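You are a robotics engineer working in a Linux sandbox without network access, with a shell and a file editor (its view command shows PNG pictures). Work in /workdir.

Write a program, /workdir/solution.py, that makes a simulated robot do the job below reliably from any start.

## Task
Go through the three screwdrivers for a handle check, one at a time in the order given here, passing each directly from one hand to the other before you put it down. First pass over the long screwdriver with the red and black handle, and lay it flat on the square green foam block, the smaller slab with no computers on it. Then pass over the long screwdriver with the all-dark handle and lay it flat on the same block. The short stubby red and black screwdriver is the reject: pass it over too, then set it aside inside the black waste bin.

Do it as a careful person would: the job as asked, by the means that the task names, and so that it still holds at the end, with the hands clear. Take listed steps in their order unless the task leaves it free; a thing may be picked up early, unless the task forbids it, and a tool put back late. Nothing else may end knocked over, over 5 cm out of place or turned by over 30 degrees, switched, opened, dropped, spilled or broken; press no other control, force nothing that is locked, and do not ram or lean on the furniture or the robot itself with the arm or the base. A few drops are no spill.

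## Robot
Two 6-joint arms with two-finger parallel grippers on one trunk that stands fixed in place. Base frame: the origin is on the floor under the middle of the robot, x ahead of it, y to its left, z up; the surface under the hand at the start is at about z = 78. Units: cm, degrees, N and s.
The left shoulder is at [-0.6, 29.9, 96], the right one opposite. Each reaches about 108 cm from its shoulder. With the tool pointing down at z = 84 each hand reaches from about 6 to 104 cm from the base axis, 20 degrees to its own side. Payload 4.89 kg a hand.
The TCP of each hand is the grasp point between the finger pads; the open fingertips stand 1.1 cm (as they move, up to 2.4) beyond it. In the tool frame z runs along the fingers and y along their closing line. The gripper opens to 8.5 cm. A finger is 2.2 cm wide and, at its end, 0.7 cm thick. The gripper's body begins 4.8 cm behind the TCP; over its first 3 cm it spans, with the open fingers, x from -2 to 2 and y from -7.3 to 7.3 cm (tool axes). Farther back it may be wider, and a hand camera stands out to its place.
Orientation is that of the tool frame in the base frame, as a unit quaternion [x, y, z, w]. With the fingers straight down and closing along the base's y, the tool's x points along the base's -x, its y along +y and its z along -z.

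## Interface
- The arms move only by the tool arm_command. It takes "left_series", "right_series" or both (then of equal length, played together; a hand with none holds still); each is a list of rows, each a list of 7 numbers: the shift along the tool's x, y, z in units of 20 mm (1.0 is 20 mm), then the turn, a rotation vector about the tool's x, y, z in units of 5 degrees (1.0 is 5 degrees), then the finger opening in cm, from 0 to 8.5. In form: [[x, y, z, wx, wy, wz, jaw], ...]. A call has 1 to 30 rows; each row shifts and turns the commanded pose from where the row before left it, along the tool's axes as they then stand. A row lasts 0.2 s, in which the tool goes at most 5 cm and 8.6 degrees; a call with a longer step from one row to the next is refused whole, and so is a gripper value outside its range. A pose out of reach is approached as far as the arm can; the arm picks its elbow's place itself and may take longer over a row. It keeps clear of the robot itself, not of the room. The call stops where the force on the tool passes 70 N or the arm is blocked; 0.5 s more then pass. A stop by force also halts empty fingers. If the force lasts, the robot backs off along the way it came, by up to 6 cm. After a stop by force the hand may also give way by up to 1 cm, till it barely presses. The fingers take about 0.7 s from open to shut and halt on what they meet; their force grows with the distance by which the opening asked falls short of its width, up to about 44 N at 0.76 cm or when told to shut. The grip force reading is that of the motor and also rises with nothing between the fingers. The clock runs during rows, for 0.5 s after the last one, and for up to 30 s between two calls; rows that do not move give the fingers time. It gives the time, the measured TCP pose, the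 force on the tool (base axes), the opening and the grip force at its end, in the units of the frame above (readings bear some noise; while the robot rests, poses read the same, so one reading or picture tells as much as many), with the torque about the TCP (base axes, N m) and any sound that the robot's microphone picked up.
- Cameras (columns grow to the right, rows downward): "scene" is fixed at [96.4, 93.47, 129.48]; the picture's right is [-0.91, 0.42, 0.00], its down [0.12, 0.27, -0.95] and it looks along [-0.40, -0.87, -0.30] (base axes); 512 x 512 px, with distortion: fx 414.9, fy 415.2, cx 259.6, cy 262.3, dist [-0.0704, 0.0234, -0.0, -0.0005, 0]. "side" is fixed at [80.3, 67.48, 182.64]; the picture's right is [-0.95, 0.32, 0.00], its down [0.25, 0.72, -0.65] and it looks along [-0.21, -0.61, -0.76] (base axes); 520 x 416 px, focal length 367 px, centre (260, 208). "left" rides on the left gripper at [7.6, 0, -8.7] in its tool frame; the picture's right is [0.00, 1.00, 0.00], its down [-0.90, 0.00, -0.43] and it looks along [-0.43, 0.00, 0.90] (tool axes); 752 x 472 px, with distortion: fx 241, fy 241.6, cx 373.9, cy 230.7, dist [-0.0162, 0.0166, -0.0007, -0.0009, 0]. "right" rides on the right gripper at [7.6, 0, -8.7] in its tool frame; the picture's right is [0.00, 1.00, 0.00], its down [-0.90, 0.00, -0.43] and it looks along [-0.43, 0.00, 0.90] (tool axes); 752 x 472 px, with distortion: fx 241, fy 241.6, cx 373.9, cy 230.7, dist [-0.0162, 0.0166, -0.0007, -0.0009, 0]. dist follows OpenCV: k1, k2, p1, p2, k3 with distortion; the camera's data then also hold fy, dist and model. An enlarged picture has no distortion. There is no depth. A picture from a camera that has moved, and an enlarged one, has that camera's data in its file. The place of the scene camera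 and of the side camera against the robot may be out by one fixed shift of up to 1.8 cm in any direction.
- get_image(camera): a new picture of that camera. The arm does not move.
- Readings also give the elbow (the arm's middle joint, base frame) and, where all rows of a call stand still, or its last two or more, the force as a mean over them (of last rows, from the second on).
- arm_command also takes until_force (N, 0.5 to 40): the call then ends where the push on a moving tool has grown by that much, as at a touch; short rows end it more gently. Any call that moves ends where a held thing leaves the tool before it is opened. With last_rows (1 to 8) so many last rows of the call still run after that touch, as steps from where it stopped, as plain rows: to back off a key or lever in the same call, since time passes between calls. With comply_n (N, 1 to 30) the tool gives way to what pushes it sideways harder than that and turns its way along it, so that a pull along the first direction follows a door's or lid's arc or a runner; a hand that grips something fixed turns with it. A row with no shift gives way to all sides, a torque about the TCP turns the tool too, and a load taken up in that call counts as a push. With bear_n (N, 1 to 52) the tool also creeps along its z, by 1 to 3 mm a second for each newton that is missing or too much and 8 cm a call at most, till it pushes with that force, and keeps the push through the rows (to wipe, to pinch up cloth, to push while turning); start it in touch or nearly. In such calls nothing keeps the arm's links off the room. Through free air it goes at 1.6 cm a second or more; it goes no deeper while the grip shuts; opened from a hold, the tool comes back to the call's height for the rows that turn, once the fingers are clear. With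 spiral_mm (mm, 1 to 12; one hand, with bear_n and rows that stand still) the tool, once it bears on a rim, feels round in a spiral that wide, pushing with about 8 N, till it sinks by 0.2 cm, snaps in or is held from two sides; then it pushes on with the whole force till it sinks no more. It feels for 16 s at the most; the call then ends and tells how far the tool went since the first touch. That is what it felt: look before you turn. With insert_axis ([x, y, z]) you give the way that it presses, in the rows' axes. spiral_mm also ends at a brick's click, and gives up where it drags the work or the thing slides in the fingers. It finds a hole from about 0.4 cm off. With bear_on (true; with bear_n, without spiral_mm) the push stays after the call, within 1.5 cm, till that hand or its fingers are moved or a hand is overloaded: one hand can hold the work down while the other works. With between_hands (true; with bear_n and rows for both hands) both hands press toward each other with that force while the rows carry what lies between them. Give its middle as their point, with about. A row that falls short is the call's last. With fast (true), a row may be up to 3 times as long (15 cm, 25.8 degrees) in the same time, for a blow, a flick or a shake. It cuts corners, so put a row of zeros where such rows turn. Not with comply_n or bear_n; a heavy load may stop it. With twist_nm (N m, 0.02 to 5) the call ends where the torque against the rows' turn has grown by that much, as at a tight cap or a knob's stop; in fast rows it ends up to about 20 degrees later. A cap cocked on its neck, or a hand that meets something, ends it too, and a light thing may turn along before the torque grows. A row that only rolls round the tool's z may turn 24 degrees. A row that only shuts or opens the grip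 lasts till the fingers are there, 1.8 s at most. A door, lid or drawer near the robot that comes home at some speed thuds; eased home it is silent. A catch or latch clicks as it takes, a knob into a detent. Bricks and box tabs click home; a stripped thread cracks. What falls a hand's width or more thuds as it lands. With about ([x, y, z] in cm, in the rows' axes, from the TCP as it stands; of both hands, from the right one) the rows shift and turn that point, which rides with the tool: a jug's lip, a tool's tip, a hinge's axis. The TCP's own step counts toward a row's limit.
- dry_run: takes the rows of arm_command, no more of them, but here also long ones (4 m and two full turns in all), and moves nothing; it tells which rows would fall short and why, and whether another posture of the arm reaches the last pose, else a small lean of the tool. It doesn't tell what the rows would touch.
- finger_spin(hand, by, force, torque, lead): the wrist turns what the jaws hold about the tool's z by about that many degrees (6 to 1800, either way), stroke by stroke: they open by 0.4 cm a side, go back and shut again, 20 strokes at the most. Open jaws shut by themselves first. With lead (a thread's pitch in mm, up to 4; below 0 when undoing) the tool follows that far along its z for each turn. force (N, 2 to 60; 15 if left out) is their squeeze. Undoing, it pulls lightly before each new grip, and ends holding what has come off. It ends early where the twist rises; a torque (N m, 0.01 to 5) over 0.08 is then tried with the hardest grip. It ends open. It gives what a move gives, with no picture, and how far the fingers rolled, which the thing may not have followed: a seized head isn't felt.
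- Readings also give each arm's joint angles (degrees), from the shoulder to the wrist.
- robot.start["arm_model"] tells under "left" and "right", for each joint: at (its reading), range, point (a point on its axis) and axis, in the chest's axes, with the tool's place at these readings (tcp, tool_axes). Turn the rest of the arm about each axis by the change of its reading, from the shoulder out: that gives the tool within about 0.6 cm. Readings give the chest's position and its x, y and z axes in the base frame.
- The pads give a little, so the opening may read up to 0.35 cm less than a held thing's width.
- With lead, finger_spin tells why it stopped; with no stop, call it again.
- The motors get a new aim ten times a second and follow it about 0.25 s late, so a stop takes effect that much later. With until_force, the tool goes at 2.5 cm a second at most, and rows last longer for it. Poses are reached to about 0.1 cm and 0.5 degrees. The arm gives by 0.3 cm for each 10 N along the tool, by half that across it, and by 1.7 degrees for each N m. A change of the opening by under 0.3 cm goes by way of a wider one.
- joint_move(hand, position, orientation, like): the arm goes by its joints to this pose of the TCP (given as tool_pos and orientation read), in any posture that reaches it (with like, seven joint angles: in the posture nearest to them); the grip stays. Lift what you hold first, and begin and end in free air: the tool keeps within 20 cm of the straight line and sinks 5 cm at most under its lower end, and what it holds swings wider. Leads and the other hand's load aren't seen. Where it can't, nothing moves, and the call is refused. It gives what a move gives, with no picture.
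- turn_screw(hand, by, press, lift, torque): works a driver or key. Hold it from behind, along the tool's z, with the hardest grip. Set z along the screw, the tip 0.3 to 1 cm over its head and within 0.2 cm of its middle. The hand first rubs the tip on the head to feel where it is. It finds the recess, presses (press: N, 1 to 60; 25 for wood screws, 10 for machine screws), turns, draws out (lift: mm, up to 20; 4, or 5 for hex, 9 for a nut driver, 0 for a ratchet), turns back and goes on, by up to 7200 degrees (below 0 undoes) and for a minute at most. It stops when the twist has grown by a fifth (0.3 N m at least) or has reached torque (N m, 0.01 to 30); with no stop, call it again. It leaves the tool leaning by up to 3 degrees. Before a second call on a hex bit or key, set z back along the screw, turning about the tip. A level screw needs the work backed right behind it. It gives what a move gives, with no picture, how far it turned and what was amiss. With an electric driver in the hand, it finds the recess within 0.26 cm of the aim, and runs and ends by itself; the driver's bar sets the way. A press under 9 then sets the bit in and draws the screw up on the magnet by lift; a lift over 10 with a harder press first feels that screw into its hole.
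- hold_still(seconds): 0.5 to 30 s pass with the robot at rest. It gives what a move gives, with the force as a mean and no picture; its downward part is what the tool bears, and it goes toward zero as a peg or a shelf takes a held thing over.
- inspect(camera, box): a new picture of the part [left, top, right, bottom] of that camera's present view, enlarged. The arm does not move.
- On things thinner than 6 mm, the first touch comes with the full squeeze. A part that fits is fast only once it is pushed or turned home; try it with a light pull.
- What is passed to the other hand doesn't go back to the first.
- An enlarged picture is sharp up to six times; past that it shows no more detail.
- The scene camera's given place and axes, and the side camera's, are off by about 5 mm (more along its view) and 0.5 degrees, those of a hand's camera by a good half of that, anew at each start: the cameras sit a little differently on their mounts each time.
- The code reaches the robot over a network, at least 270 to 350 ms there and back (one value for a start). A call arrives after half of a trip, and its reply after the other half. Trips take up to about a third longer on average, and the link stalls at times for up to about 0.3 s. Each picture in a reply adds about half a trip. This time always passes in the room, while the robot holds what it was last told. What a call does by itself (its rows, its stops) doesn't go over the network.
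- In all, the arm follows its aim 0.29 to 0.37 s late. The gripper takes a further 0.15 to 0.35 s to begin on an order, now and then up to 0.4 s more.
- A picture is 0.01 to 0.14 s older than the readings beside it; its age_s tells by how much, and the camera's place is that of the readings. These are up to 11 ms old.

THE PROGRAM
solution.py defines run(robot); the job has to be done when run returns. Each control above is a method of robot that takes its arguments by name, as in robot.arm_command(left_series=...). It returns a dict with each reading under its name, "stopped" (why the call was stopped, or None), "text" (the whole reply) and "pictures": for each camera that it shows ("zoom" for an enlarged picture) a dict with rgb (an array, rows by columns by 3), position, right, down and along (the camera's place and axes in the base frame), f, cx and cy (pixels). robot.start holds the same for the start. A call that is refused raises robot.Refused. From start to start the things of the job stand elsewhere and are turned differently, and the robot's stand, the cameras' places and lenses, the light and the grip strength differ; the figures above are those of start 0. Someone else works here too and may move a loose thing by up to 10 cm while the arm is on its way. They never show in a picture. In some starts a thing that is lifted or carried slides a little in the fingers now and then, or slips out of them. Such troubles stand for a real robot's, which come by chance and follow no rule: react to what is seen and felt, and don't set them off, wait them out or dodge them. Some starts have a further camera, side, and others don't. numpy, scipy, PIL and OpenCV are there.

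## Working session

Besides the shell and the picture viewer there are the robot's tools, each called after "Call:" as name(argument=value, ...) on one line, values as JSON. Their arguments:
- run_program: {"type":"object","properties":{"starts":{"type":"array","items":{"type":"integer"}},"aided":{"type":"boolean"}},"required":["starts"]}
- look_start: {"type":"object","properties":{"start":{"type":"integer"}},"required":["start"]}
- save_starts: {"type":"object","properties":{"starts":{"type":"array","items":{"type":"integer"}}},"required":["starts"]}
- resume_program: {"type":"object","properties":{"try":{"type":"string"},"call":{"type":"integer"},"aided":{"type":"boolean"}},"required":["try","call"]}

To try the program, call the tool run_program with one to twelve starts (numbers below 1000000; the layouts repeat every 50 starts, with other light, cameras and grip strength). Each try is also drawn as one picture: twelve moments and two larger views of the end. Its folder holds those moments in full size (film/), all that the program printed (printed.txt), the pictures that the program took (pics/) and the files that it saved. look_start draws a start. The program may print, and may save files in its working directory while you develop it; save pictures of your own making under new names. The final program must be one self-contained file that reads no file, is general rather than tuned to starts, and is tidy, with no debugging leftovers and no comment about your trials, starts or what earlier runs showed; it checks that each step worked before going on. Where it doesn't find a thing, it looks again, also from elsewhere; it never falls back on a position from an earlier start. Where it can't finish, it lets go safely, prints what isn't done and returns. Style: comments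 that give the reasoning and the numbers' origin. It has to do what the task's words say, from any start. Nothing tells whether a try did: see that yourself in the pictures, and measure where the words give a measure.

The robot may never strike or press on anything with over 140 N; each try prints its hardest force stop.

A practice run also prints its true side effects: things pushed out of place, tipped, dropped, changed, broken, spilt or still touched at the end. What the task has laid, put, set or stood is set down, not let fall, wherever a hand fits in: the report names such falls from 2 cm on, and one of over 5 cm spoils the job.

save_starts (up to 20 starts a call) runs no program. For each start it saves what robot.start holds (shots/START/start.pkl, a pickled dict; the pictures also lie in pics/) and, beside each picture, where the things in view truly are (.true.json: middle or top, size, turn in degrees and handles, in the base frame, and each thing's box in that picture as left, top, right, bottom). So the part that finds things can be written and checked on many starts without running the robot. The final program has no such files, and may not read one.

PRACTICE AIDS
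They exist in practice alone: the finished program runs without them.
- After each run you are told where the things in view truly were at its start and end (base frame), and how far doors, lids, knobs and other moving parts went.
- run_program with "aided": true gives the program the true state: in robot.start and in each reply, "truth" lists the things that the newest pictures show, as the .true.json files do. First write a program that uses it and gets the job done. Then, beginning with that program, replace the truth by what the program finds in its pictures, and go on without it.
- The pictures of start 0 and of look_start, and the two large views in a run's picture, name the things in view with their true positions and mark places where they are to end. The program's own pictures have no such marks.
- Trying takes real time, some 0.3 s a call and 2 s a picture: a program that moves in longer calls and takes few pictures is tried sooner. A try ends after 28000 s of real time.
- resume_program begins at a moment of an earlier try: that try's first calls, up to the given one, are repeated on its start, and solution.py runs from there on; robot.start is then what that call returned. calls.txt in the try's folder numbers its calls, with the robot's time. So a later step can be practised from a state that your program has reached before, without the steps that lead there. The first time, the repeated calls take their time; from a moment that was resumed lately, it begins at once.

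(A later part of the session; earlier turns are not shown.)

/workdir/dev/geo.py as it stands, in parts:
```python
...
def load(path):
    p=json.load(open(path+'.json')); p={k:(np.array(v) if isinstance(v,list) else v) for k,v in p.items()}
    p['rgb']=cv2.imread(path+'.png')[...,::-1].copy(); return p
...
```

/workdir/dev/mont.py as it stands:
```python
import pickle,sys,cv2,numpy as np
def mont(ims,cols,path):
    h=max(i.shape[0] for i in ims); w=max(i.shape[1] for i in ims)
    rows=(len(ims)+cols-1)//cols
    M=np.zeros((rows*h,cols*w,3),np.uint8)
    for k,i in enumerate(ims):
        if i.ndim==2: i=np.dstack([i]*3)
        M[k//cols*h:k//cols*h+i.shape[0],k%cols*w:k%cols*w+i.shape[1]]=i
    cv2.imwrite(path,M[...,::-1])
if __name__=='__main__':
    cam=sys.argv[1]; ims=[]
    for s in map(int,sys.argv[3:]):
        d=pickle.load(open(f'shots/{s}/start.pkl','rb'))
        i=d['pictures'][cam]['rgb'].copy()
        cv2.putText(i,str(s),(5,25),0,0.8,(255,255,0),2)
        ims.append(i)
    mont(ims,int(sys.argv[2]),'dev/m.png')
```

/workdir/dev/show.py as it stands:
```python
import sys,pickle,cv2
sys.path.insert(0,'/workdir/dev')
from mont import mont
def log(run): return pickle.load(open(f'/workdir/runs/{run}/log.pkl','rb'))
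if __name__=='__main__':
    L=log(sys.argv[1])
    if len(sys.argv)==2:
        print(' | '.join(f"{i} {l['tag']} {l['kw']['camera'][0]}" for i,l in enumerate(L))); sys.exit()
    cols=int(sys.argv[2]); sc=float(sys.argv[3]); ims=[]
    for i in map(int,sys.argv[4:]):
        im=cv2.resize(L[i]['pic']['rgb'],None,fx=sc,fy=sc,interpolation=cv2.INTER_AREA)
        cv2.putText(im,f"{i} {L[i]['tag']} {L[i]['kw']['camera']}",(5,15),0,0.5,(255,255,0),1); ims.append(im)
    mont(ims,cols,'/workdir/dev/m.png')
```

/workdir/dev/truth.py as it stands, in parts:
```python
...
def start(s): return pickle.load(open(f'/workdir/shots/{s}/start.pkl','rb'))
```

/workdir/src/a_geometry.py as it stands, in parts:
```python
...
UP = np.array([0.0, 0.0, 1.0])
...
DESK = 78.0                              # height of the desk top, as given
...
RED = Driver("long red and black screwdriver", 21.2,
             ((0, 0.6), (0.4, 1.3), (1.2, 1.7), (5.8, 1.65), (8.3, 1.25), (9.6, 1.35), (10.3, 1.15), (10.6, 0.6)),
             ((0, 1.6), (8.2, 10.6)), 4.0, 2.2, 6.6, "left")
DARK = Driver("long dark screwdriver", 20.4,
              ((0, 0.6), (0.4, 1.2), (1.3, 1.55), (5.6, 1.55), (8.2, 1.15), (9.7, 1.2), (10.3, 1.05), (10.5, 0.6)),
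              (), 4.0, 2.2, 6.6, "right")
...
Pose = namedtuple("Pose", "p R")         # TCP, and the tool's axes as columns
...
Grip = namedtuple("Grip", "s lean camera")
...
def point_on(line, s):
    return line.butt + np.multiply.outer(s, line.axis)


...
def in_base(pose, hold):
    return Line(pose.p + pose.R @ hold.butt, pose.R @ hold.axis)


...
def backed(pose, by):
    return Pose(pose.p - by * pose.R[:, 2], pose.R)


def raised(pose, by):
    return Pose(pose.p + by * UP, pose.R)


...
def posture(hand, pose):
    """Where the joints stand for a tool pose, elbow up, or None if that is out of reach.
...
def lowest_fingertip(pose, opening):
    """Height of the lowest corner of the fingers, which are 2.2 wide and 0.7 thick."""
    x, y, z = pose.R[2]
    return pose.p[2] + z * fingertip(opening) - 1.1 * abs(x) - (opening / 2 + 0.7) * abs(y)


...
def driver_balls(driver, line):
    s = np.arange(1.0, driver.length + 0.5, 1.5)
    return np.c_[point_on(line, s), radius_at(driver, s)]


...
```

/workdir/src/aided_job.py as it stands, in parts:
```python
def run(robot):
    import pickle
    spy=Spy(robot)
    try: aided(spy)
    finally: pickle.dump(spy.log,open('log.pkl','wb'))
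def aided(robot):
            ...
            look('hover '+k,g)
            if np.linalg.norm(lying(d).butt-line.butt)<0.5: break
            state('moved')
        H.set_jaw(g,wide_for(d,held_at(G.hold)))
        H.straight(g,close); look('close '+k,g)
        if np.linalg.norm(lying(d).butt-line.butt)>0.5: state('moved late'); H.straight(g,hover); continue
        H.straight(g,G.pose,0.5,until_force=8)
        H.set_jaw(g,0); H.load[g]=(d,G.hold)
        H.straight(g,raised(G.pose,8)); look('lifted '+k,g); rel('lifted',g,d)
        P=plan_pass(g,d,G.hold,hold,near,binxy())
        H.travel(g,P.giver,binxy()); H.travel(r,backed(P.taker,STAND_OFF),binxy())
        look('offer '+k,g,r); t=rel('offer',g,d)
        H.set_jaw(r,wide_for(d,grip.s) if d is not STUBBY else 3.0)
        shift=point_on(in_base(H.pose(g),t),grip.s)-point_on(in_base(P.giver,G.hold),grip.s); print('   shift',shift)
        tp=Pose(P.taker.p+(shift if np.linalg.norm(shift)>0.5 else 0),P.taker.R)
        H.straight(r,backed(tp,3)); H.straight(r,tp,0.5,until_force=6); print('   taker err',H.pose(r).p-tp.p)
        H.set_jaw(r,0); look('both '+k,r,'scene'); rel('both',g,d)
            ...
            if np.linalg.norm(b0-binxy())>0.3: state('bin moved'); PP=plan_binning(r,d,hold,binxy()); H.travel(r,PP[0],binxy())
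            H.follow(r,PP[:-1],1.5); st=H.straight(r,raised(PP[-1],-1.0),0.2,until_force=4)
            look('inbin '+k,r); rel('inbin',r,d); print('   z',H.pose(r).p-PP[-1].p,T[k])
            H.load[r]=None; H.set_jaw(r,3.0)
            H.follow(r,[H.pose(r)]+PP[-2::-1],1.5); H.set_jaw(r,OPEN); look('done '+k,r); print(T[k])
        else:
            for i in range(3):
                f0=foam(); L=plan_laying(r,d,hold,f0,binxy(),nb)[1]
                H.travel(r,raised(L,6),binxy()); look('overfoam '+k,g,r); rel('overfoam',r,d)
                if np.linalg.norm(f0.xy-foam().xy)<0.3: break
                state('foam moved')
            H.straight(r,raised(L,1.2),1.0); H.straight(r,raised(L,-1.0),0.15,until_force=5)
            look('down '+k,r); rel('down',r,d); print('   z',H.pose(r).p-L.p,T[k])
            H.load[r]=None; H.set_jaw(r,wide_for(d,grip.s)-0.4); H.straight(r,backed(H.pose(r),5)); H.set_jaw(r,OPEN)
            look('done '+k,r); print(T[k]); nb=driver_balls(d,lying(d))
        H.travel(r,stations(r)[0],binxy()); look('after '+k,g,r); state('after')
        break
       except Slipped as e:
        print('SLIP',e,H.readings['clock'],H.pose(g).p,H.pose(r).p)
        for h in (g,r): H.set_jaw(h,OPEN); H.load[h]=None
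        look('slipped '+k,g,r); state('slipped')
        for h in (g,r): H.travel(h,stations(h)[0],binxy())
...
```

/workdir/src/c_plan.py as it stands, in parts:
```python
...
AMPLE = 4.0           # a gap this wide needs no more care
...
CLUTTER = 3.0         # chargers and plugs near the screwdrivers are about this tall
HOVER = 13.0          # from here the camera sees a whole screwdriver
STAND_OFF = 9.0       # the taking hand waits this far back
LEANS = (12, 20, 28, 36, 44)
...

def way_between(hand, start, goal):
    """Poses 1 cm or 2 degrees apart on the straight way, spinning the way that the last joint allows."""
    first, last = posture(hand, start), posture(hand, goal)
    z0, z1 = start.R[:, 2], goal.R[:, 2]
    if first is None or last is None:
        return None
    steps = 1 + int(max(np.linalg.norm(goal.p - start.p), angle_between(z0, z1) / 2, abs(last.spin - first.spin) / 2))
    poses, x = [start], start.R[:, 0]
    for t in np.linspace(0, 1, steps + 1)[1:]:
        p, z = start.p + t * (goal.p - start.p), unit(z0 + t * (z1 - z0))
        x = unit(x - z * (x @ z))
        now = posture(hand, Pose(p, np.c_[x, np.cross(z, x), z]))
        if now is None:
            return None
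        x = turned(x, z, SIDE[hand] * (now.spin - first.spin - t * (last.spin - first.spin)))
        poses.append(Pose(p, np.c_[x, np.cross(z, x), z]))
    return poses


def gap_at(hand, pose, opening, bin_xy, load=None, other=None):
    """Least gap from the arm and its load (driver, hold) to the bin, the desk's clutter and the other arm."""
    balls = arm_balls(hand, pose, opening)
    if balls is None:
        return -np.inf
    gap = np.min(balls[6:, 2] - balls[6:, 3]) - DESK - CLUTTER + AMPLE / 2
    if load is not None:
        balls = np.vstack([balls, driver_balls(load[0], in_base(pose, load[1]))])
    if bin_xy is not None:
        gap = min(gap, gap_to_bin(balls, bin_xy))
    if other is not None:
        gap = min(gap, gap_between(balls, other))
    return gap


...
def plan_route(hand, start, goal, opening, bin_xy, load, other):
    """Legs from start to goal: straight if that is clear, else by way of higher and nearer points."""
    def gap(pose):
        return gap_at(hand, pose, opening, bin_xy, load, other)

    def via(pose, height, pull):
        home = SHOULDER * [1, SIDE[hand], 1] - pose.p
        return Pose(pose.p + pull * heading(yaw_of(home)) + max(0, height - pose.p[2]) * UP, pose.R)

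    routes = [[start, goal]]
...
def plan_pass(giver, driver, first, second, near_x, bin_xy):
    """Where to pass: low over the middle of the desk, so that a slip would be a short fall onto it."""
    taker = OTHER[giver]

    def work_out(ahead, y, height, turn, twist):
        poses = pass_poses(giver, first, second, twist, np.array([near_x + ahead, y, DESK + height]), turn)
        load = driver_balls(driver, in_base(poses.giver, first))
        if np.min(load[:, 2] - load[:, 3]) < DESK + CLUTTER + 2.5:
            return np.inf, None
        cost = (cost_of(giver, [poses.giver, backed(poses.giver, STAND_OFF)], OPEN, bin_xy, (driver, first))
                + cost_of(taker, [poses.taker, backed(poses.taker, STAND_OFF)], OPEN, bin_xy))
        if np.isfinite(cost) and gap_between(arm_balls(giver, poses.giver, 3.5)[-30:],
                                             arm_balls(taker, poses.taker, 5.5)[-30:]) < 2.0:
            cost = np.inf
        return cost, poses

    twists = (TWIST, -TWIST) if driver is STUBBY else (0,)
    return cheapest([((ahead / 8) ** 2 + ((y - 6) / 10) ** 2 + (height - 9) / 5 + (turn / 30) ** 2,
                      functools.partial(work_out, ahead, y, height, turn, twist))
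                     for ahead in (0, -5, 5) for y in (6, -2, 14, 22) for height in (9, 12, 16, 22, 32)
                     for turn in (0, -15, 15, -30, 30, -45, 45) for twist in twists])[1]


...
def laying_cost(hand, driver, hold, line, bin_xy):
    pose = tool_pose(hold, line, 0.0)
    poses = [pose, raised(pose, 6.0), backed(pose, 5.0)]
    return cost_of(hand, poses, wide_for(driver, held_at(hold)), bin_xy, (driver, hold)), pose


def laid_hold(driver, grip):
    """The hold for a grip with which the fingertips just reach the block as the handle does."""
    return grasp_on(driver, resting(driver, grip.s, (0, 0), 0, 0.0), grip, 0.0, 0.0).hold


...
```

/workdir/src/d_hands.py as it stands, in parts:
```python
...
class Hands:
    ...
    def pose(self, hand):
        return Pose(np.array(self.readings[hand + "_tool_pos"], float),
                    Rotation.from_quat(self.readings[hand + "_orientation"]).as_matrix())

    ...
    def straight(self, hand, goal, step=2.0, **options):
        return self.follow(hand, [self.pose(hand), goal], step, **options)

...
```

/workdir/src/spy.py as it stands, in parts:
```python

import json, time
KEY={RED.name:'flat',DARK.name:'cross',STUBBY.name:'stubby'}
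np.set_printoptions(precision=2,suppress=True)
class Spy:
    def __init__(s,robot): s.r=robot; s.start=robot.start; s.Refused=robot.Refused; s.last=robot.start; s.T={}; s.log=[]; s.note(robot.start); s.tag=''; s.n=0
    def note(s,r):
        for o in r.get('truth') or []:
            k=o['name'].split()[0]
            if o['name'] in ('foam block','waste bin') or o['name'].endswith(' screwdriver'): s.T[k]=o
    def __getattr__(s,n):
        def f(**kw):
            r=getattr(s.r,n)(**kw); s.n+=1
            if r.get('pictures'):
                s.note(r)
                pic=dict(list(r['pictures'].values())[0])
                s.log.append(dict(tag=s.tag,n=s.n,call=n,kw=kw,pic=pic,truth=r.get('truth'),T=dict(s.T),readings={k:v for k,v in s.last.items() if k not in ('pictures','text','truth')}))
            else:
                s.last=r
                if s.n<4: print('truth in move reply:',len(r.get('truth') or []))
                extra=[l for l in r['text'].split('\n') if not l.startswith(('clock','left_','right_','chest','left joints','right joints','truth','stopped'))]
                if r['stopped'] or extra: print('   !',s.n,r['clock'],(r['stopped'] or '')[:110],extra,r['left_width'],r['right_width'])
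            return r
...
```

View /workdir/runs/007_start0/film.png

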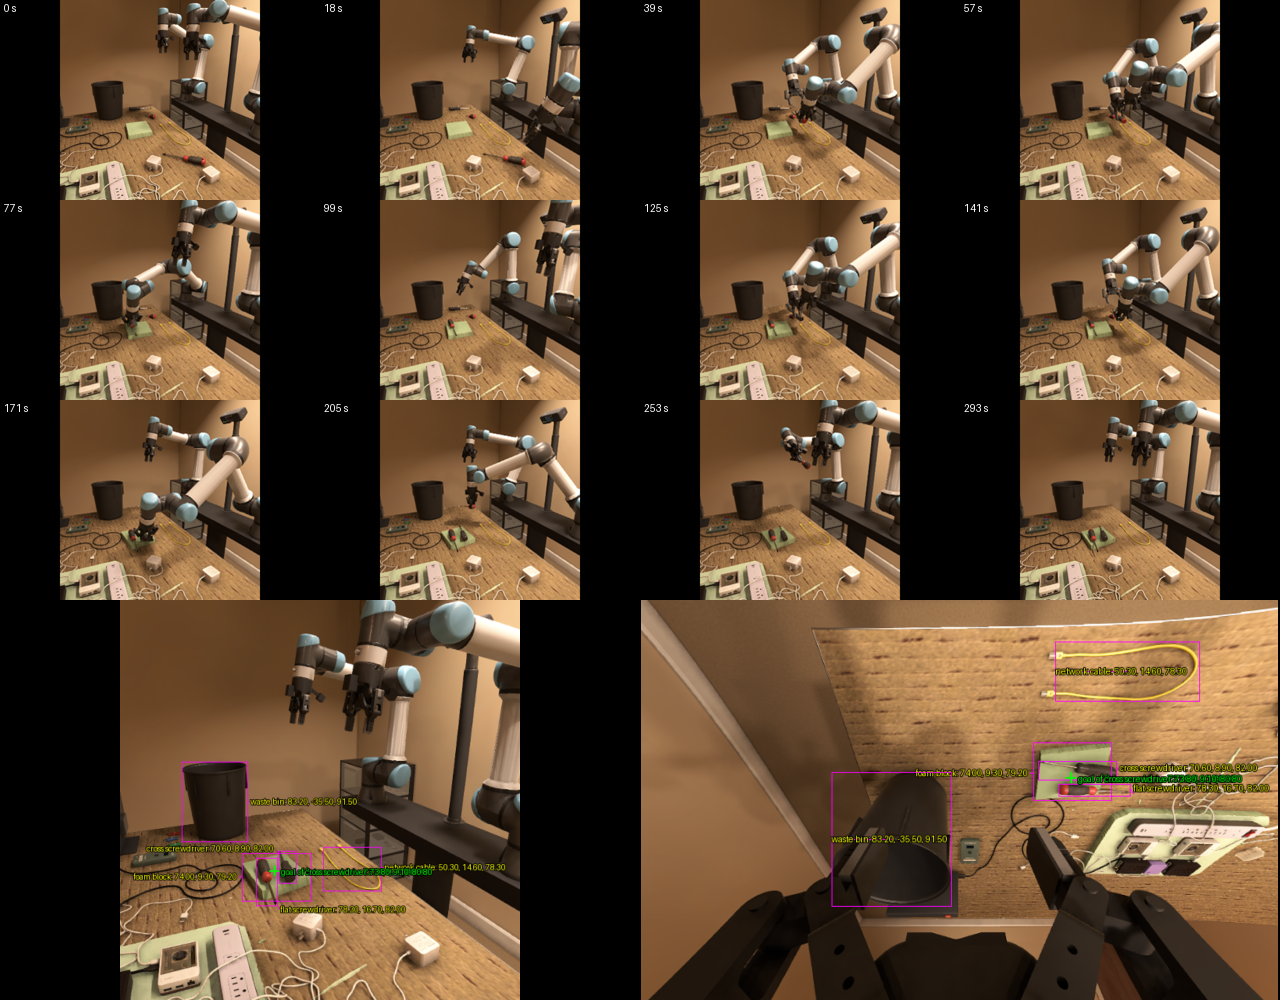

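```bash
cd /workdir; cat > dev/t_route.py <<'EOF'
exec(open('/workdir/src/a_geometry.py').read()); exec(open('/workdir/src/c_plan.py').read())
import sys; sys.path.insert(0,'/workdir/dev')
from show import log
np.set_printoptions(precision=1,suppress=True)
def P(l,h): return Pose(np.array(l['readings'][h+'_tool_pos']),Rotation.from_quat(l['readings'][h+'_orientation']).as_matrix())
for run,h,a,b,d,grip in (('007_start0','left','taken cross','overfoam cross',DARK,Grip(2.2,-32,-1)),('007_start4','left','lifted flat','offer flat',RED,Grip(2.2,-32,-1))):
    L=log(run); A=P([l for l in L if l['tag']==a][0],h); B=P([l for l in L if l['tag']==b][0],h)
    hold=laid_hold(d,grip)
    w=way_between(h,A,B)
    tips=np.array([point_on(in_base(p,hold),d.length) for p in w]); print(run,len(w)); print(tips[::len(w)//8])
EOF
python3 dev/t_route.py
```

```text
007_start0 102
[[ 57.2 -12.2  85.7]
 [ 63.7 -12.6  83.6]
 [ 69.7 -10.9  81.2]
 [ 74.3  -7.2  79.1]
 [ 77.1  -2.3  78.2]
 [ 78.    2.9  78.8]
 [ 76.8   7.4  80.8]
 [ 73.9  10.4  83.4]
 [ 70.   11.4  86.1]]
007_start4 117
[[52.1 23.9 86.6]
 [57.2 26.4 83.9]
 [62.6 25.5 80.1]
 [67.1 21.2 76.9]
 [69.7 14.3 75.3]
 [69.6  6.3 76.1]
 [66.5 -1.  78.9]
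 [60.5 -6.1 82.6]
 [52.6 -8.3 85.7]]
```

```bash
cd /workdir; python3 - <<'EOF'
c=open('src/c_plan.py').read()
i=c.index('def way_between('); j=c.index('def gap_at(')
c=c[:i]+'''def way_between(hand, start, goal):
    """Poses 1 cm or 2 degrees apart on the straight way, or None if the arm can't follow it.

    The hand swings about the vertical, so that what it holds stays level, and
    the way round that doesn't take the last joint past its end.
    """
    change = Rotation.from_matrix(goal.R @ start.R.T)
    _, _, z, w = change.as_quat()
    least = (2 * np.degrees(np.arctan2(z, w)) + 180) % 360 - 180
    for swing in (least, least - np.copysign(360, least)):
        tip = (Rotation.from_rotvec(-swing * UP, degrees=True) * change).as_rotvec(degrees=True)
        steps = 1 + int(max(np.linalg.norm(goal.p - start.p), np.linalg.norm(tip) / 2, abs(swing) / 2))
        t = np.linspace(0, 1, steps + 1)[:, None]
        turns = Rotation.from_rotvec(t * swing * UP, degrees=True) * Rotation.from_rotvec(t * tip, degrees=True)
        poses = [Pose(p, R) for p, R in zip(start.p + t * (goal.p - start.p), turns.as_matrix() @ start.R)]
        joints = [posture(hand, pose) for pose in poses[::3] + [goal]]
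        if all(joints) and np.max(np.abs(np.diff([j.spin for j in joints]))) < 90:
            return poses
    return None


'''+c[j:]
c=c.replace('''    def gap(pose):
        return gap_at(hand, pose, opening, bin_xy, load, other)
''','''    def gap(pose):
        lowest = lowest_fingertip(pose, opening)
        if load is not None:
            balls = driver_balls(load[0], in_base(pose, load[1]))
            lowest = min(lowest, np.min(balls[:, 2] - balls[:, 3]))
        return min(gap_at(hand, pose, opening, bin_xy, load, other), lowest - DESK - TALLEST + AMPLE / 2)
''')
c=c.replace('''HOVER = 13.0 ''','''TALLEST = 6.5         # a screwdriver on the block, or the power strip on the big slab
HOVER = 13.0 ''')
c=c.replace("if np.min(load[:, 2] - load[:, 3]) < DESK + CLUTTER + 2.5:","if np.min(load[:, 2] - load[:, 3]) < DESK + TALLEST + 1.5:")
c=c.replace("(height - 9) / 5","(height - 11) / 5").replace("for height in (9, 12, 16, 22, 32)","for height in (11, 13, 17, 23, 32)")
c=c.replace("poses = [pose, raised(pose, 6.0), backed(pose, 5.0)]","poses = [pose, raised(pose, OVER_FOAM), backed(pose, 5.0)]")
c=c.replace('''STAND_OFF = 9.0 ''','''OVER_FOAM = 7.0
STAND_OFF = 9.0 ''')
open('src/c_plan.py','w').write(c)
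s=open('src/spy.py').read()
s=s.replace("s.tag=''; s.n=0","s.tag=''; s.n=0; s.trace=[]")
s=s.replace("                if s.n<4: print('truth in move reply:',len(r.get('truth') or []))\n","                s.note(r); s.trace.append(dict(n=s.n,tag=s.tag,T=dict(s.T),seen=[o['name'] for o in r.get('truth') or []],all=r.get('truth'),readings={k:v for k,v in r.items() if k not in ('pictures','text','truth')}))\n")
s=s.replace("import json, time\n","""import json, time, builtins
_out=open('out.txt','w')
def print(*a): builtins.print(*a,file=_out,flush=True)
""")
open('src/spy.py','w').write(s)
s=open('src/aided_job.py').read()
s=s.replace("finally: pickle.dump(spy.log,open('log.pkl','wb'))","finally: pickle.dump(spy.log,open('log.pkl','wb')); pickle.dump(spy.trace,open('trace.pkl','wb'))")
s=s.replace("raised(G.pose,8)","raised(G.pose,9.5)").replace("raised(L,6)","raised(L,OVER_FOAM)")
s=s.replace("H.straight(r,backed(H.pose(r),5)); H.set_jaw","H.straight(r,backed(H.pose(r),5)); H.straight(r,raised(H.pose(r),5)); H.set_jaw")
open('src/aided_job.py','w').write(s)
EOF
cat src/a_geometry.py src/c_plan.py src/d_hands.py src/spy.py src/aided_job.py > solution.py; python3 dev/t_route.py | head -11; python3 dev/t_plan.py 0 33 | cut -c1-170
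```

```text
007_start0 89
[[ 57.2 -12.2  85.7]
 [ 65.3 -12.6  85.9]
 [ 72.3 -10.5  86. ]
 [ 77.6  -6.5  86.2]
 [ 80.4  -1.4  86.3]
 [ 80.5   3.9  86.5]
 [ 78.1   8.3  86.7]
 [ 73.7  10.9  86.8]
 [ 68.1  11.1  87. ]]
007_start4 107
 0 flat   pick s2.1 c-1 r 0 tilt28 g4.4 sl51 sp -81 | lay c+1 tilt28 g6.6 sl6 sp 125 turn  0 | pass [57. 11. 90.] yaw -90 sp  -82  -64 0.3s
 0 cross  pick s6.9 c+1 r 0 tilt28 g4.4 sl51 sp  -7 | lay c-1 tilt28 g6.6 sl7 sp 125 turn  0 | pass [57.  1. 90.] yaw -90 sp  -69  -77 0.2s
 0 stubby pick s2.2 c-1 r 0 tilt 0 g6.3 sl17 sp -12 | pass [54. 10. 92.] yaw -47 sp  -57   13 0.2s
33 flat   pick s2.1 c-1 r 0 tilt28 g4.4 sl36 sp-111 | lay c+1 tilt28 g4.6 sl5 sp 147 turn  0 | pass [57. 11. 90.] yaw -90 sp  -82  -64 0.4s
33 cross  pick s1.7 c-1 r 4 tilt44 g0.9 sl32 sp 113 | lay c+1 tilt12 g8.6 sl8 sp -95 turn  0 | pass [57.  1. 98.] yaw  90 sp  -69  -77 1.1s
33 stubby pick s2.2 c+1 r 0 tilt 0 g6.3 sl11 sp  23 | pass [54. 10. 92.] yaw -47 sp  123   13 0.2s
```

Call:
run_program(starts=[6,7,8,9,10,11,12,13,14,15,23,33], aided=true)

```text
start 6: the program ran to its end; ended at 292 s after 138 calls; force stops 0; side effects: none; picture: runs/008_start6/film.png
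truly, at the start (base frame, cm): flat screwdriver middle [63.5, 25.6, 79.5], turned 78.0 degrees; foam block middle [71.4, 1.1, 79.2], turned 95.0 degrees; cross screwdriver middle [59.8, -43.9, 79.5], turned -148.0 degrees; stubby screwdriver middle [58.8, -18.3, 79.6], turned -58.0 degrees; waste bin middle [84.8, -26.2, 91.5], turned -174.0 degrees
truly, at the end (base frame, cm): flat screwdriver middle [70.9, 4.4, 82.0], turned 175.0 degrees; foam block middle [71.4, 1.2, 79.2], turned 95.0 degrees; cross screwdriver middle [72.0, -2.2, 82.0], turned -6.0 degrees; stubby screwdriver middle [80.8, -28.5, 79.7], turned -139.0 degrees; waste bin middle [84.8, -26.2, 91.5], turned -174.0 degrees; network cable middle [50.3, 14.6, 78.3]
truly, parts that move: yellow cable b-end plug latch turns from 0 (shut) to 4 (open) degrees: -0 at the start, -0 to -0 on the way, -0 at the end; yellow cable a-end plug latch turns from 0 (shut) to 4 (open) degrees: -0 at the start, -0 to -0 on the way, -0 at the end; node 1 power button slides from 0 (shut) to 1 (open) mm: -0 at the start, -0 to -0 on the way, -0 at the end; charge level button slides from 0 (shut) to 1 (open) mm: -0 at the start, -0 to -0 on the way, -0 at the end

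start 7: the program ran to its end; ended at 284 s after 133 calls; force stops 0; side effects: none; picture: runs/008_start7/film.png
truly, at the start (base frame, cm): flat screwdriver middle [56.7, 42.6, 79.5], turned -147.0 degrees; foam block middle [70.9, 2.9, 79.2], turned -80.0 degrees; cross screwdriver middle [52.9, -33.9, 79.5], turned 36.0 degrees; stubby screwdriver middle [44.3, -13.5, 79.6], turned 65.0 degrees; waste bin middle [80.0, -31.4, 91.5], turned 92.0 degrees
truly, at the end (base frame, cm): flat screwdriver middle [70.1, 6.2, 82.0], turned 178.0 degrees; foam block middle [70.9, 3.0, 79.2], turned -81.0 degrees; cross screwdriver middle [70.2, -0.6, 82.0], turned 179.0 degrees; stubby screwdriver middle [75.9, -33.6, 79.7], turned -145.0 degrees; waste bin middle [80.0, -31.4, 91.5], turned 92.0 degrees; network cable middle [50.3, 19.6, 78.3]
truly, parts that move: power strip switch turns from -11 (shut) to 11 (open) degrees: -11 at the start, -11 to -11 on the way, -11 at the end; node 1 cooling fan turns from 0 (shut) to 360 (open) degrees: -0 at the start, -0 to -0 on the way, -0 at the end; yellow cable b-end plug latch turns from 0 (shut) to 4 (open) degrees: -0 at the start, -0 to -0 on the way, -0 at the end; yellow cable a-end plug latch turns from 0 (shut) to 4 (open) degrees: -0 at the start, -0 to -0 on the way, -0 at the end; charge level button slides from 0 (shut) to 1 (open) mm: -0 at the start, -0 to -0 on the way, -0 at the end

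start 8: the program ran to its end; ended at 288 s after 132 calls; force stops 0; side effects: none; picture: runs/008_start8/film.png
truly, at the start (base frame, cm): flat screwdriver middle [68.0, 36.0, 79.5], turned 90.0 degrees; foam block middle [89.0, -11.7, 79.2], turned 64.0 degrees; cross screwdriver middle [61.8, -47.2, 79.5], turned -7.0 degrees; stubby screwdriver middle [54.8, -23.9, 79.6], turned 76.0 degrees; waste bin middle [87.1, -40.1, 91.5], turned -1.0 degrees
truly, at the end (base frame, cm): flat screwdriver middle [90.1, -8.4, 82.0], turned 143.0 degrees; foam block middle [88.9, -11.7, 79.2], turned 64.0 degrees; cross screwdriver middle [86.0, -13.9, 82.0], turned 143.0 degrees; stubby screwdriver middle [82.7, -41.9, 79.7], turned -149.0 degrees; waste bin middle [87.1, -40.1, 91.5], turned -1.0 degrees; network cable middle [55.3, 14.6, 78.3]
truly, parts that move: yellow cable b-end plug latch turns from 0 (shut) to 4 (open) degrees: -0 at the start, -0 to -0 on the way, -0 at the end; yellow cable a-end plug latch turns from 0 (shut) to 4 (open) degrees: -0 at the start, -0 to -0 on the way, -0 at the end; charge level button slides from 0 (shut) to 1 (open) mm: -0 at the start, -0 to -0 on the way, -0 at the end; monitor power button slides from 0 (shut) to 2 (open) mm: -0 at the start, -0 to -0 on the way, -0 at the end

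start 9: the program ran to its end; ended at 297 s after 133 calls; force stops 0; side effects: none; picture: runs/008_start9/film.png
truly, at the start (base frame, cm): flat screwdriver middle [60.8, 38.9, 79.5], turned -97.0 degrees; foam block middle [71.0, 0.3, 79.2], turned -95.0 degrees; cross screwdriver middle [57.7, -32.0, 79.5], turned -132.0 degrees; stubby screwdriver middle [49.0, -12.2, 79.6], turned -15.0 degrees; waste bin middle [84.8, -31.9, 91.5], turned -170.0 degrees
truly, at the end (base frame, cm): flat screwdriver middle [70.8, 3.8, 82.0], turned 164.0 degrees; foam block middle [70.9, 0.2, 79.2], turned -95.0 degrees; cross screwdriver middle [69.3, -2.9, 82.0], turned 164.0 degrees; stubby screwdriver middle [80.7, -34.3, 79.7], turned -140.0 degrees; waste bin middle [84.8, -31.9, 91.5], turned -170.0 degrees; network cable middle [50.3, 19.6, 78.3]
truly, parts that move: power strip switch turns from -11 (shut) to 11 (open) degrees: -11 at the start, -11 to -11 on the way, -11 at the end; node 1 cooling fan turns from 0 (shut) to 360 (open) degrees: -0 at the start, -0 to -0 on the way, -0 at the end; yellow cable b-end plug latch turns from 0 (shut) to 4 (open) degrees: -0 at the start, -0 to -0 on the way, -0 at the end; yellow cable a-end plug latch turns from 0 (shut) to 4 (open) degrees: -0 at the start, -0 to -0 on the way, -0 at the end; charge level button slides from 0 (shut) to 1 (open) mm: -0 at the start, -0 to -0 on the way, -0 at the end; monitor power button slides from 0 (shut) to 2 (open) mm: -0 at the start, -0 to -0 on the way, -0 at the end

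start 10: the program ran to its end; ended at 301 s after 131 calls; force stops 0; side effects: none; picture: runs/008_start10/film.png
truly, at the start (base frame, cm): flat screwdriver middle [63.0, 31.0, 79.5], turned 90.0 degrees; foam block middle [85.6, -6.7, 79.2], turned 165.0 degrees; cross screwdriver middle [63.4, -23.5, 79.5], turned 87.0 degrees; stubby screwdriver middle [53.0, -16.5, 79.6], turned 37.0 degrees; waste bin middle [81.4, -41.4, 91.5], turned -5.0 degrees
truly, at the end (base frame, cm): flat screwdriver middle [86.2, -3.2, 82.0], turned 154.0 degrees; foam block middle [85.6, -6.7, 79.2], turned 165.0 degrees; cross screwdriver middle [85.1, -10.2, 82.0], turned -26.0 degrees; stubby screwdriver middle [77.2, -43.9, 80.7], turned -144.0 degrees; waste bin middle [81.4, -41.4, 91.5], turned -5.0 degrees
truly, parts that move: yellow cable b-end plug latch turns from 0 (shut) to 4 (open) degrees: -0 at the start, -0 to -0 on the way, -0 at the end; yellow cable a-end plug latch turns from 0 (shut) to 4 (open) degrees: -0 at the start, -0 to -0 on the way, -0 at the end; charge level button slides from 0 (shut) to 1 (open) mm: -0 at the start, -0 to -0 on the way, -0 at the end; node 1 power button slides from 0 (shut) to 1 (open) mm: -0 at the start, -0 to -0 on the way, -0 at the end; monitor power button slides from 0 (shut) to 2 (open) mm: -0 at the start, -0 to -0 on the way, -0 at the end

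start 11: the program ran to its end; ended at 291 s after 131 calls; force stops 0; side effects: none; picture: runs/008_start11/film.png
truly, at the start (base frame, cm): flat screwdriver middle [43.2, 34.5, 79.5], turned -41.0 degrees; foam block middle [78.4, -6.2, 79.2], turned 40.0 degrees; cross screwdriver middle [55.7, -21.1, 79.5], turned -89.0 degrees; stubby screwdriver middle [39.9, -17.4, 79.6], turned -133.0 degrees; waste bin middle [77.7, -44.3, 91.5], turned -106.0 degrees
truly, at the end (base frame, cm): flat screwdriver middle [76.1, -8.4, 82.0], turned -62.0 degrees; foam block middle [78.4, -6.2, 79.2], turned 40.0 degrees; cross screwdriver middle [80.9, -3.7, 82.0], turned 118.0 degrees; stubby screwdriver middle [73.1, -45.3, 79.8], turned -136.0 degrees; waste bin middle [77.7, -44.3, 91.5], turned -106.0 degrees
truly, parts that move: grey cable a-end plug latch turns from 0 (shut) to 4 (open) degrees: -0 at the start, -0 to -0 on the way, -0 at the end; yellow cable a-end plug latch turns from 0 (shut) to 4 (open) degrees: -0 at the start, -0 to -0 on the way, -0 at the end; yellow cable b-end plug latch turns from 0 (shut) to 4 (open) degrees: -0 at the start, -0 to -0 on the way, -0 at the end; grey cable b-end plug latch turns from 0 (shut) to 4 (open) degrees: -0 at the start, -0 to -0 on the way, -0 at the end; charge level button slides from 0 (shut) to 1 (open) mm: -0 at the start, -0 to -0 on the way, -0 at the end; node 1 power button slides from 0 (shut) to 1 (open) mm: -0 at the start, -0 to -0 on the way, -0 at the end; node 1 cooling fan turns from 0 (shut) to 360 (open) degrees: -0 at the start, -0 to -0 on the way, -0 at the end; monitor power button slides from 0 (shut) to 2 (open) mm: -0 at the start, -0 to -0 on the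 way, -0 at the end

start 12: the program ran to its end; ended at 294 s after 131 calls; force stops 0; side effects: none; picture: runs/008_start12/film.png
truly, at the start (base frame, cm): flat screwdriver middle [61.5, 39.4, 79.5], turned -22.0 degrees; foam block middle [84.4, 2.4, 79.2], turned -116.0 degrees; cross screwdriver middle [65.7, -36.8, 79.5], turned 124.0 degrees; stubby screwdriver middle [56.4, -20.7, 79.6], turned -178.0 degrees; waste bin middle [87.0, -25.0, 91.5], turned 90.0 degrees
truly, at the end (base frame, cm): flat screwdriver middle [81.5, 0.2, 82.0], turned 144.0 degrees; foam block middle [84.4, 2.4, 79.2], turned -116.0 degrees; cross screwdriver middle [85.5, 5.7, 82.0], turned 143.0 degrees; stubby screwdriver middle [83.7, -27.5, 79.7], turned -136.0 degrees; waste bin middle [87.0, -25.0, 91.5], turned 90.0 degrees; network cable middle [55.3, 19.6, 78.3]
truly, parts that move: yellow cable a-end plug latch turns from 0 (shut) to 4 (open) degrees: -0 at the start, -0 to -0 on the way, -0 at the end; yellow cable b-end plug latch turns from 0 (shut) to 4 (open) degrees: -0 at the start, -0 to -0 on the way, -0 at the end; charge level button slides from 0 (shut) to 1 (open) mm: -0 at the start, -0 to -0 on the way, -0 at the end

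start 13: the program ran to its end; ended at 286 s after 130 calls; force stops 0; side effects: none; picture: runs/008_start13/film.png
truly, at the start (base frame, cm): flat screwdriver middle [55.0, 34.1, 79.5], turned 15.0 degrees; foam block middle [76.8, -8.7, 79.2], turned -5.0 degrees; cross screwdriver middle [52.8, -32.3, 79.5], turned -46.0 degrees; stubby screwdriver middle [45.1, -20.1, 79.6], turned 177.0 degrees; waste bin middle [78.8, -43.7, 91.5], turned -119.0 degrees
truly, at the end (base frame, cm): flat screwdriver middle [73.8, -6.9, 82.0], turned 74.0 degrees; foam block middle [76.9, -8.7, 79.2], turned -5.0 degrees; cross screwdriver middle [80.2, -8.6, 82.0], turned 74.0 degrees; stubby screwdriver middle [74.4, -45.3, 79.7], turned -152.0 degrees; waste bin middle [78.8, -43.7, 91.5], turned -119.0 degrees
truly, parts that move: yellow cable a-end plug latch turns from 0 (shut) to 4 (open) degrees: -0 at the start, -0 to -0 on the way, -0 at the end; yellow cable b-end plug latch turns from 0 (shut) to 4 (open) degrees: -0 at the start, -0 to -0 on the way, -0 at the end; charge level button slides from 0 (shut) to 1 (open) mm: -0 at the start, -0 to -0 on the way, -0 at the end

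start 14: the program ran to its end; ended at 294 s after 134 calls; force stops 0; side effects: none; picture: runs/008_start14/film.png
truly, at the start (base frame, cm): flat screwdriver middle [68.0, 17.9, 79.5], turned 101.0 degrees; foam block middle [83.8, -7.9, 79.2], turned -172.0 degrees; cross screwdriver middle [61.6, -34.2, 79.5], turned -94.0 degrees; stubby screwdriver middle [55.5, -19.2, 79.6], turned -179.0 degrees; waste bin middle [84.2, -38.8, 91.5], turned 126.0 degrees
truly, at the end (base frame, cm): flat screwdriver middle [82.8, -4.5, 82.0], turned 177.0 degrees; foam block middle [83.6, -8.0, 79.2], turned -172.0 degrees; cross screwdriver middle [82.6, -11.5, 82.0], turned 177.0 degrees; stubby screwdriver middle [80.1, -41.1, 79.9], turned -142.0 degrees; waste bin middle [84.2, -38.8, 91.5], turned 126.0 degrees
truly, parts that move: yellow cable b-end plug latch turns from 0 (shut) to 4 (open) degrees: -0 at the start, -0 to -0 on the way, -0 at the end; yellow cable a-end plug latch turns from 0 (shut) to 4 (open) degrees: -0 at the start, -0 to -0 on the way, -0 at the end; node 1 power button slides from 0 (shut) to 1 (open) mm: -0 at the start, -0 to -0 on the way, -0 at the end; charge level button slides from 0 (shut) to 1 (open) mm: -0 at the start, -0 to -0 on the way, -0 at the end

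start 15: the program ran to its end; ended at 286 s after 131 calls; force stops 0; side effects: none; picture: runs/008_start15/film.png
truly, at the start (base frame, cm): flat screwdriver middle [55.7, 36.1, 79.5], turned 86.0 degrees; foam block middle [74.4, -0.5, 79.2], turned 18.0 degrees; cross screwdriver middle [45.2, -41.4, 79.5], turned -154.0 degrees; stubby screwdriver middle [45.6, -15.9, 79.6], turned 24.0 degrees; waste bin middle [70.9, -37.6, 91.5], turned -4.0 degrees
truly, at the end (base frame, cm): flat screwdriver middle [70.8, 0.0, 82.0], turned 98.0 degrees; foam block middle [74.3, -0.5, 79.2], turned 18.0 degrees; cross screwdriver middle [77.9, -1.3, 82.0], turned -82.0 degrees; stubby screwdriver middle [66.7, -39.4, 79.7], turned -146.0 degrees; waste bin middle [70.9, -37.6, 91.5], turned -4.0 degrees
truly, parts that move: yellow cable b-end plug latch turns from 0 (shut) to 4 (open) degrees: -0 at the start, -0 to -0 on the way, -0 at the end; yellow cable a-end plug latch turns from 0 (shut) to 4 (open) degrees: -0 at the start, -0 to -0 on the way, -0 at the end; charge level button slides from 0 (shut) to 1 (open) mm: -0 at the start, -0 to -0 on the way, -0 at the end; node 1 cooling fan turns from 0 (shut) to 360 (open) degrees: -0 at the start, -0 to -0 on the way, -0 at the end

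start 23: the program ran to its end; ended at 286 s after 132 calls; force stops 0; side effects: none; picture: runs/008_start23/film.png
truly, at the start (base frame, cm): flat screwdriver middle [51.2, 32.3, 79.5], turned 14.0 degrees; foam block middle [65.0, -2.2, 79.2], turned 58.0 degrees; cross screwdriver middle [53.0, -37.0, 79.5], turned 90.0 degrees; stubby screwdriver middle [46.9, -26.8, 79.6], turned -75.0 degrees; waste bin middle [71.2, -44.7, 91.5], turned 82.0 degrees
truly, at the end (base frame, cm): flat screwdriver middle [66.1, 1.3, 82.0], turned 138.0 degrees; foam block middle [65.0, -2.2, 79.2], turned 58.0 degrees; cross screwdriver middle [63.4, -5.4, 82.0], turned -44.0 degrees; stubby screwdriver middle [66.8, -46.3, 79.7], turned -151.0 degrees; waste bin middle [71.2, -44.7, 91.5], turned 82.0 degrees
truly, parts that move: yellow cable a-end plug latch turns from 0 (shut) to 4 (open) degrees: -0 at the start, -0 to -0 on the way, -0 at the end; yellow cable b-end plug latch turns from 0 (shut) to 4 (open) degrees: -0 at the start, -0 to -0 on the way, -0 at the end

start 33: the program ran to its end; ended at 287 s after 133 calls; force stops 0; side effects: none; picture: runs/008_start33/film.png
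truly, at the start (base frame, cm): flat screwdriver middle [63.3, 29.7, 79.5], turned -87.0 degrees; foam block middle [74.6, -0.8, 79.2], turned -15.0 degrees; cross screwdriver middle [59.9, -36.2, 79.5], turned -88.0 degrees; stubby screwdriver middle [48.5, -24.3, 79.6], turned 156.0 degrees; waste bin middle [75.7, -29.3, 91.5], turned -93.0 degrees
truly, at the end (base frame, cm): flat screwdriver middle [71.9, 1.4, 82.0], turned 64.0 degrees; foam block middle [74.6, -0.8, 79.2], turned -15.0 degrees; cross screwdriver middle [78.0, -1.4, 82.0], turned 63.0 degrees; stubby screwdriver middle [72.5, -32.7, 79.7], turned -128.0 degrees; waste bin middle [75.7, -29.3, 91.5], turned -93.0 degrees; network cable middle [50.3, 14.6, 78.3]
truly, parts that move: node 1 cooling fan turns from 0 (shut) to 360 (open) degrees: -0 at the start, -0 to -0 on the way, -0 at the end; yellow cable b-end plug latch turns from 0 (shut) to 4 (open) degrees: -0 at the start, -0 to -0 on the way, -0 at the end; yellow cable a-end plug latch turns from 0 (shut) to 4 (open) degrees: -0 at the start, -0 to -0 on the way, -0 at the end; charge level button slides from 0 (shut) to 1 (open) mm: -0 at the start, -0 to -0 on the way, -0 at the end
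```

```bash
cd /workdir; grep -E "moved|SLIP" runs/008_*/out.txt | cut -c1-330; cat > dev/t_trace.py <<'EOF'
import sys,pickle,glob,numpy as np
from scipy.spatial.transform import Rotation
np.set_printoptions(precision=2,suppress=True)
for run in sys.argv[1:]:
    tr=pickle.load(open(run+'/trace.pkl','rb'))
    for a,b in zip(tr,tr[1:]):
        for k in ('flat','cross','stubby','foam','waste'):
            if not(any(n.startswith(k) for n in a['seen']) and any(n.startswith(k) for n in b['seen'])): 
                pass
            oa,ob=a['T'][k],b['T'][k]
            held=None
            for h in ('left','right'):
                def rel(t,o):
                    R=Rotation.from_quat(t['readings'][h+'_orientation']).as_matrix(); p=np.array(t['readings'][h+'_tool_pos'])
                    c=np.array(o['centre']); g=np.array((o.get('handles') or [o['centre']])[0]); return R.T@(g-p),R.T@(c-g)/max(1e-6,np.linalg.norm(c-g))
                ga,xa=rel(a,oa); gb,xb=rel(b,ob)
                if k in('flat','cross','stubby') and 0.3<a['readings'][h+'_width']<3.7 and np.linalg.norm(ga)<7:
                    held=h
                    if 0.3<b['readings'][h+'_width']<3.7 and (np.linalg.norm(ga-gb)>0.3 or np.linalg.norm(xa-xb)>(0.06 if k!='stubby' else 0.12)): print(run[5:],b['n'],b['tag'],k,h,'slide',gb-ga,xb-xa,a['readings'][h+'_width'],b['readings'][h+'_width'])
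            if not held and np.linalg.norm(np.subtract(oa['centre'],ob['centre']))>0.6 and not(k=='stubby' and ob['centre'][0]>64): print(run[5:],b['n'],b['tag'],k,'moved',oa['centre'],ob['centre'],oa['yaw'],ob['yaw'])
EOF
python3 dev/t_trace.py runs/008_* | cut -c1-170; for r in runs/008_*; do echo -n "$r "; grep "^after" $r/out.txt | tail -1 | python3 -c "
import sys
d=eval(sys.stdin.read()[6:]); print(d['flat'][2],d['cross'][2])"; done | paste -sd' '
```

```text
runs/008_start6/out.txt:moved late {'flat': ([70.9, 4.4, 82.0], 175.0, 0), 'foam': ([71.4, 1.2, 79.2], 95.0, 0), 'cross': ([52.2, -38.8, 79.5], -155.0, 0), 'stubby': ([58.8, -18.3, 79.6], -58.0, 0), 'waste': ([84.8, -26.2, 91.5], -174.0, 0)}
008_start10 125 inbin stubby stubby right slide [-1.83  0.7   0.37] [-0.4   0.19  0.8 ] 0.53 3.0
008_start10 126 inbin stubby stubby right slide [-1.56 -0.5  30.21] [ 0.01  0.   -0.09] 3.0 3.0
008_start11 19 lifted flat flat left slide [-0.11 -0.05 -0.01] [0.03 0.   0.06] 3.16 3.14
008_start11 125 inbin stubby stubby right slide [-2.05 -1.29  0.64] [-0.29  0.36  0.99] 0.57 3.01
008_start11 126 inbin stubby stubby right slide [-1.44 -0.25 30.89] [-0.02 -0.01 -0.06] 3.01 3.01
008_start12 108 offer stubby stubby right slide [-0.01  0.4   0.05] [ 0.01 -0.04 -0.02] 3.01 0.6
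008_start12 125 inbin stubby stubby right slide [-2.05  0.37  0.6 ] [-0.35  0.12  1.08] 0.59 2.99
008_start12 126 inbin stubby stubby right slide [-8.28 -3.24 29.08] [-0.05 -0.02 -0.26] 2.99 2.99
008_start13 58 close cross stubby right slide [ 4.56 -0.07  8.45] [-0.    0.   -0.01] 3.37 3.37
008_start13 124 inbin stubby stubby right slide [-2.33  0.3   0.72] [-0.31  0.06  1.04] 0.57 3.01
008_start13 125 inbin stubby stubby right slide [-1.58 -0.75 30.66] [-0.02 -0.01 -0.09] 3.01 3.01
008_start14 128 inbin stubby stubby right slide [-1.78  0.26  0.56] [-0.33  0.18  0.99] 0.61 3.01
008_start14 129 inbin stubby stubby right slide [-1.72 -0.57 30.16] [-0.02 -0.01 -0.09] 3.01 3.01
008_start15 125 inbin stubby stubby right slide [-2.3   0.18  0.73] [-0.31  0.05  1.04] 0.63 3.02
008_start15 126 inbin stubby stubby right slide [-1.44 -0.5  30.46] [-0.02 -0.01 -0.09] 3.02 3.02
008_start23 126 inbin stubby stubby right slide [-2.16  0.27  0.71] [-0.31  0.1   1.05] 0.53 3.01
008_start23 127 inbin stubby stubby right slide [-1.57 -0.61 30.5 ] [-0.02 -0.01 -0.08] 3.01 3.01
008_start33 127 inbin stubby stubby right slide [-1.54  0.95  0.52] [-0.34  0.25  1.1 ] 0.58 3.01
008_start33 128 inbin stubby stubby right slide [-1.49 -0.67 30.19] [-0.02 -0.01 -0.07] 3.01 3.01
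008_start6 54 hover cross cross moved [59.8, -43.9, 79.5] [52.2, -38.8, 79.5] -148.0 -155.0
008_start6 115 offer stubby stubby right slide [-0.01  0.61  0.04] [-0.   -0.07 -0.01] 2.94 0.62
008_start6 132 inbin stubby stubby right slide [-2.62  0.15  0.52] [-0.32  0.03  1.05] 0.57 2.99
008_start6 133 inbin stubby stubby right slide [-8.4  -3.31 28.95] [-0.04 -0.01 -0.27] 2.99 2.99
008_start7 110 offer stubby stubby right slide [-0.02  0.4  -0.01] [ 0.   -0.06 -0.02] 3.0 0.56
008_start7 127 inbin stubby stubby right slide [-2.05  0.3   0.72] [-0.3   0.05  1.05] 0.56 2.98
008_start7 128 inbin stubby stubby right slide [-1.63 -0.63 30.43] [-0.02 -0.01 -0.09] 2.98 2.98
008_start8 126 inbin stubby stubby right slide [-2.21  0.31  0.69] [-0.34  0.08  1.08] 0.56 3.01
008_start8 127 inbin stubby stubby right slide [-8.58 -3.22 28.7 ] [-0.05 -0.01 -0.27] 3.01 3.01
008_start9 127 inbin stubby stubby right slide [-2.46  0.3   0.73] [-0.31  0.08  1.04] 0.55 3.02
008_start9 128 inbin stubby stubby right slide [-8.44 -3.18 28.71] [-0.04 -0.01 -0.26] 3.02 3.02
runs/008_start10 0 0 runs/008_start11 0 0 runs/008_start12 0 0 runs/008_start13 0 0 runs/008_start14 0 0 runs/008_start15 0 0 runs/008_start23 0 0 runs/008_start33 0 0 runs/008_start6 0 0 runs/008_start7 0 0 runs/008_start8 0 0 runs/008_start9 0 0
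```

```bash
cd /workdir; sed -n 3,14p runs/008_start11/out.txt | cut -c1-130;  sed -n 49,57p runs/008_start6/calls.txt; python3 - <<'EOF'
import pickle,numpy as np
tr=pickle.load(open('runs/008_start6/trace.pkl','rb'))
for t in tr:
    if 49<=t['n']<=57: print(t['n'],t['readings']['clock'],t['readings']['right_tool_pos'],t['T']['cross']['centre'],t['T']['cross']['handles'])
tr=pickle.load(open('runs/007_start2/log.pkl','rb'))
print([(i,l['tag']) for i,l in enumerate(tr[:10])])
EOF
for r in runs/008_*; do grep -h "grip pt" $r/out.txt | grep -E "lifted|offer|taken|overfoam" | grep -v -E "tilt (4|5|6)[0-9] " | python3 -c "
import sys,re,numpy as np
rows=[]
for l in sys.stdin:
    m=re.findall(r'\[([^\]]*)\]',l); a=np.array(m[0].split(),float); b=np.array(m[1].split(),float); rows.append((np.abs(a).max(),np.abs(b).max(),float(l.split()[-1])))
r=np.array(rows); print('$r',r.max(0)[:2],r[:,2].min())"; done
```

```text
== flat
   lifted left t 31.3 grip pt off [ 0.1  -0.    0.15] axis off [-0.    0.01 -0.  ] tilt 1 w 3.23
   offer left t 46.0 grip pt off [0.05 0.01 0.34] axis off [0.02 0.   0.05] tilt 9 w 3.14
   shift [ 0.03 -0.13 -0.22]
   taker err [0.06 0.13 0.1 ]
   both left t 56.5 grip pt off [ 0.06 -0.    0.33] axis off [0.02 0.   0.05] tilt 9 w 3.14
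   both right t 56.5 grip pt off [ 0.37 -0.    0.17] axis off [ 0.03 -0.    0.04] tilt 9 w 3.22
   taken right t 64.3 grip pt off [0.4  0.03 0.2 ] axis off [ 0.02 -0.    0.04] tilt 9 w 3.22
   overfoam right t 75.7 grip pt off [0.32 0.02 0.12] axis off [0.05 0.   0.08] tilt 11 w 3.22
   ! 39 83.3 stopped in row 15 (right hand): the force on the tool changed by as much as was asked; the commanded pose now  [] 8.5
   down right t 84.9 grip pt off [0.29 0.02 0.2 ] axis off [ 0.03 -0.01  0.05] tilt 10 w 3.22
   z [ 0.09 -0.01  0.18] {'name': 'flat screwdriver', 'centre': [75.9, -8.6, 81.6], 'size': [21.4, 3.4, 3.1], 'yaw': -61.0, 'tilt'
49 94.2 s get_image
50 97.3 s arm_command
51 101.3 s arm_command
52 101.6 s get_image
53 104.0 s arm_command
54 106.6 s arm_command
55 106.9 s get_image
56 109.7 s arm_command
57 112.4 s arm_command
50 97.3 [53.94, -22.1, 121.83] [59.8, -43.9, 79.5] [[64.6, -40.9, 79.5]]
51 101.3 [60.43, -43.35, 93.72] [59.8, -43.9, 79.5] [[64.6, -40.9, 79.5]]
53 104.0 [60.42, -43.35, 93.71] [59.8, -43.9, 79.5] [[64.6, -40.9, 79.5]]
54 106.6 [60.73, -43.36, 84.36] [52.2, -38.8, 79.5] [[57.3, -36.5, 79.5]]
56 109.7 [60.54, -43.31, 93.34] [52.2, -38.8, 79.5] [[57.3, -36.5, 79.5]]
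57 112.4 [52.85, -38.47, 93.37] [52.2, -38.8, 79.5] [[57.3, -36.5, 79.5]]
[(0, 'survey'), (1, 'survey'), (2, 'zoom flat'), (3, 'zoom cross'), (4, 'zoom stubby'), (5, 'hover flat'), (6, 'close flat'), (7, 'slipped flat'), (8, 'slipped flat'), (9, 'survey')]
runs/008_start10 [0.33 0.02] 3.19
runs/008_start11 [0.4  0.08] 3.14
runs/008_start12 [0.35 0.04] 3.18
runs/008_start13 [0.17 0.03] 3.24
runs/008_start14 [0.23 0.02] 3.2
runs/008_start15 [0.54 0.02] 3.22
runs/008_start23 [0.45 0.03] 3.21
runs/008_start33 [0.29 0.04] 3.18
runs/008_start6 [0.2  0.04] 3.19
runs/008_start7 [0.31 0.02] 3.07
runs/008_start8 [0.28 0.03] 3.2
runs/008_start9 [0.25 0.04] 3.19
```

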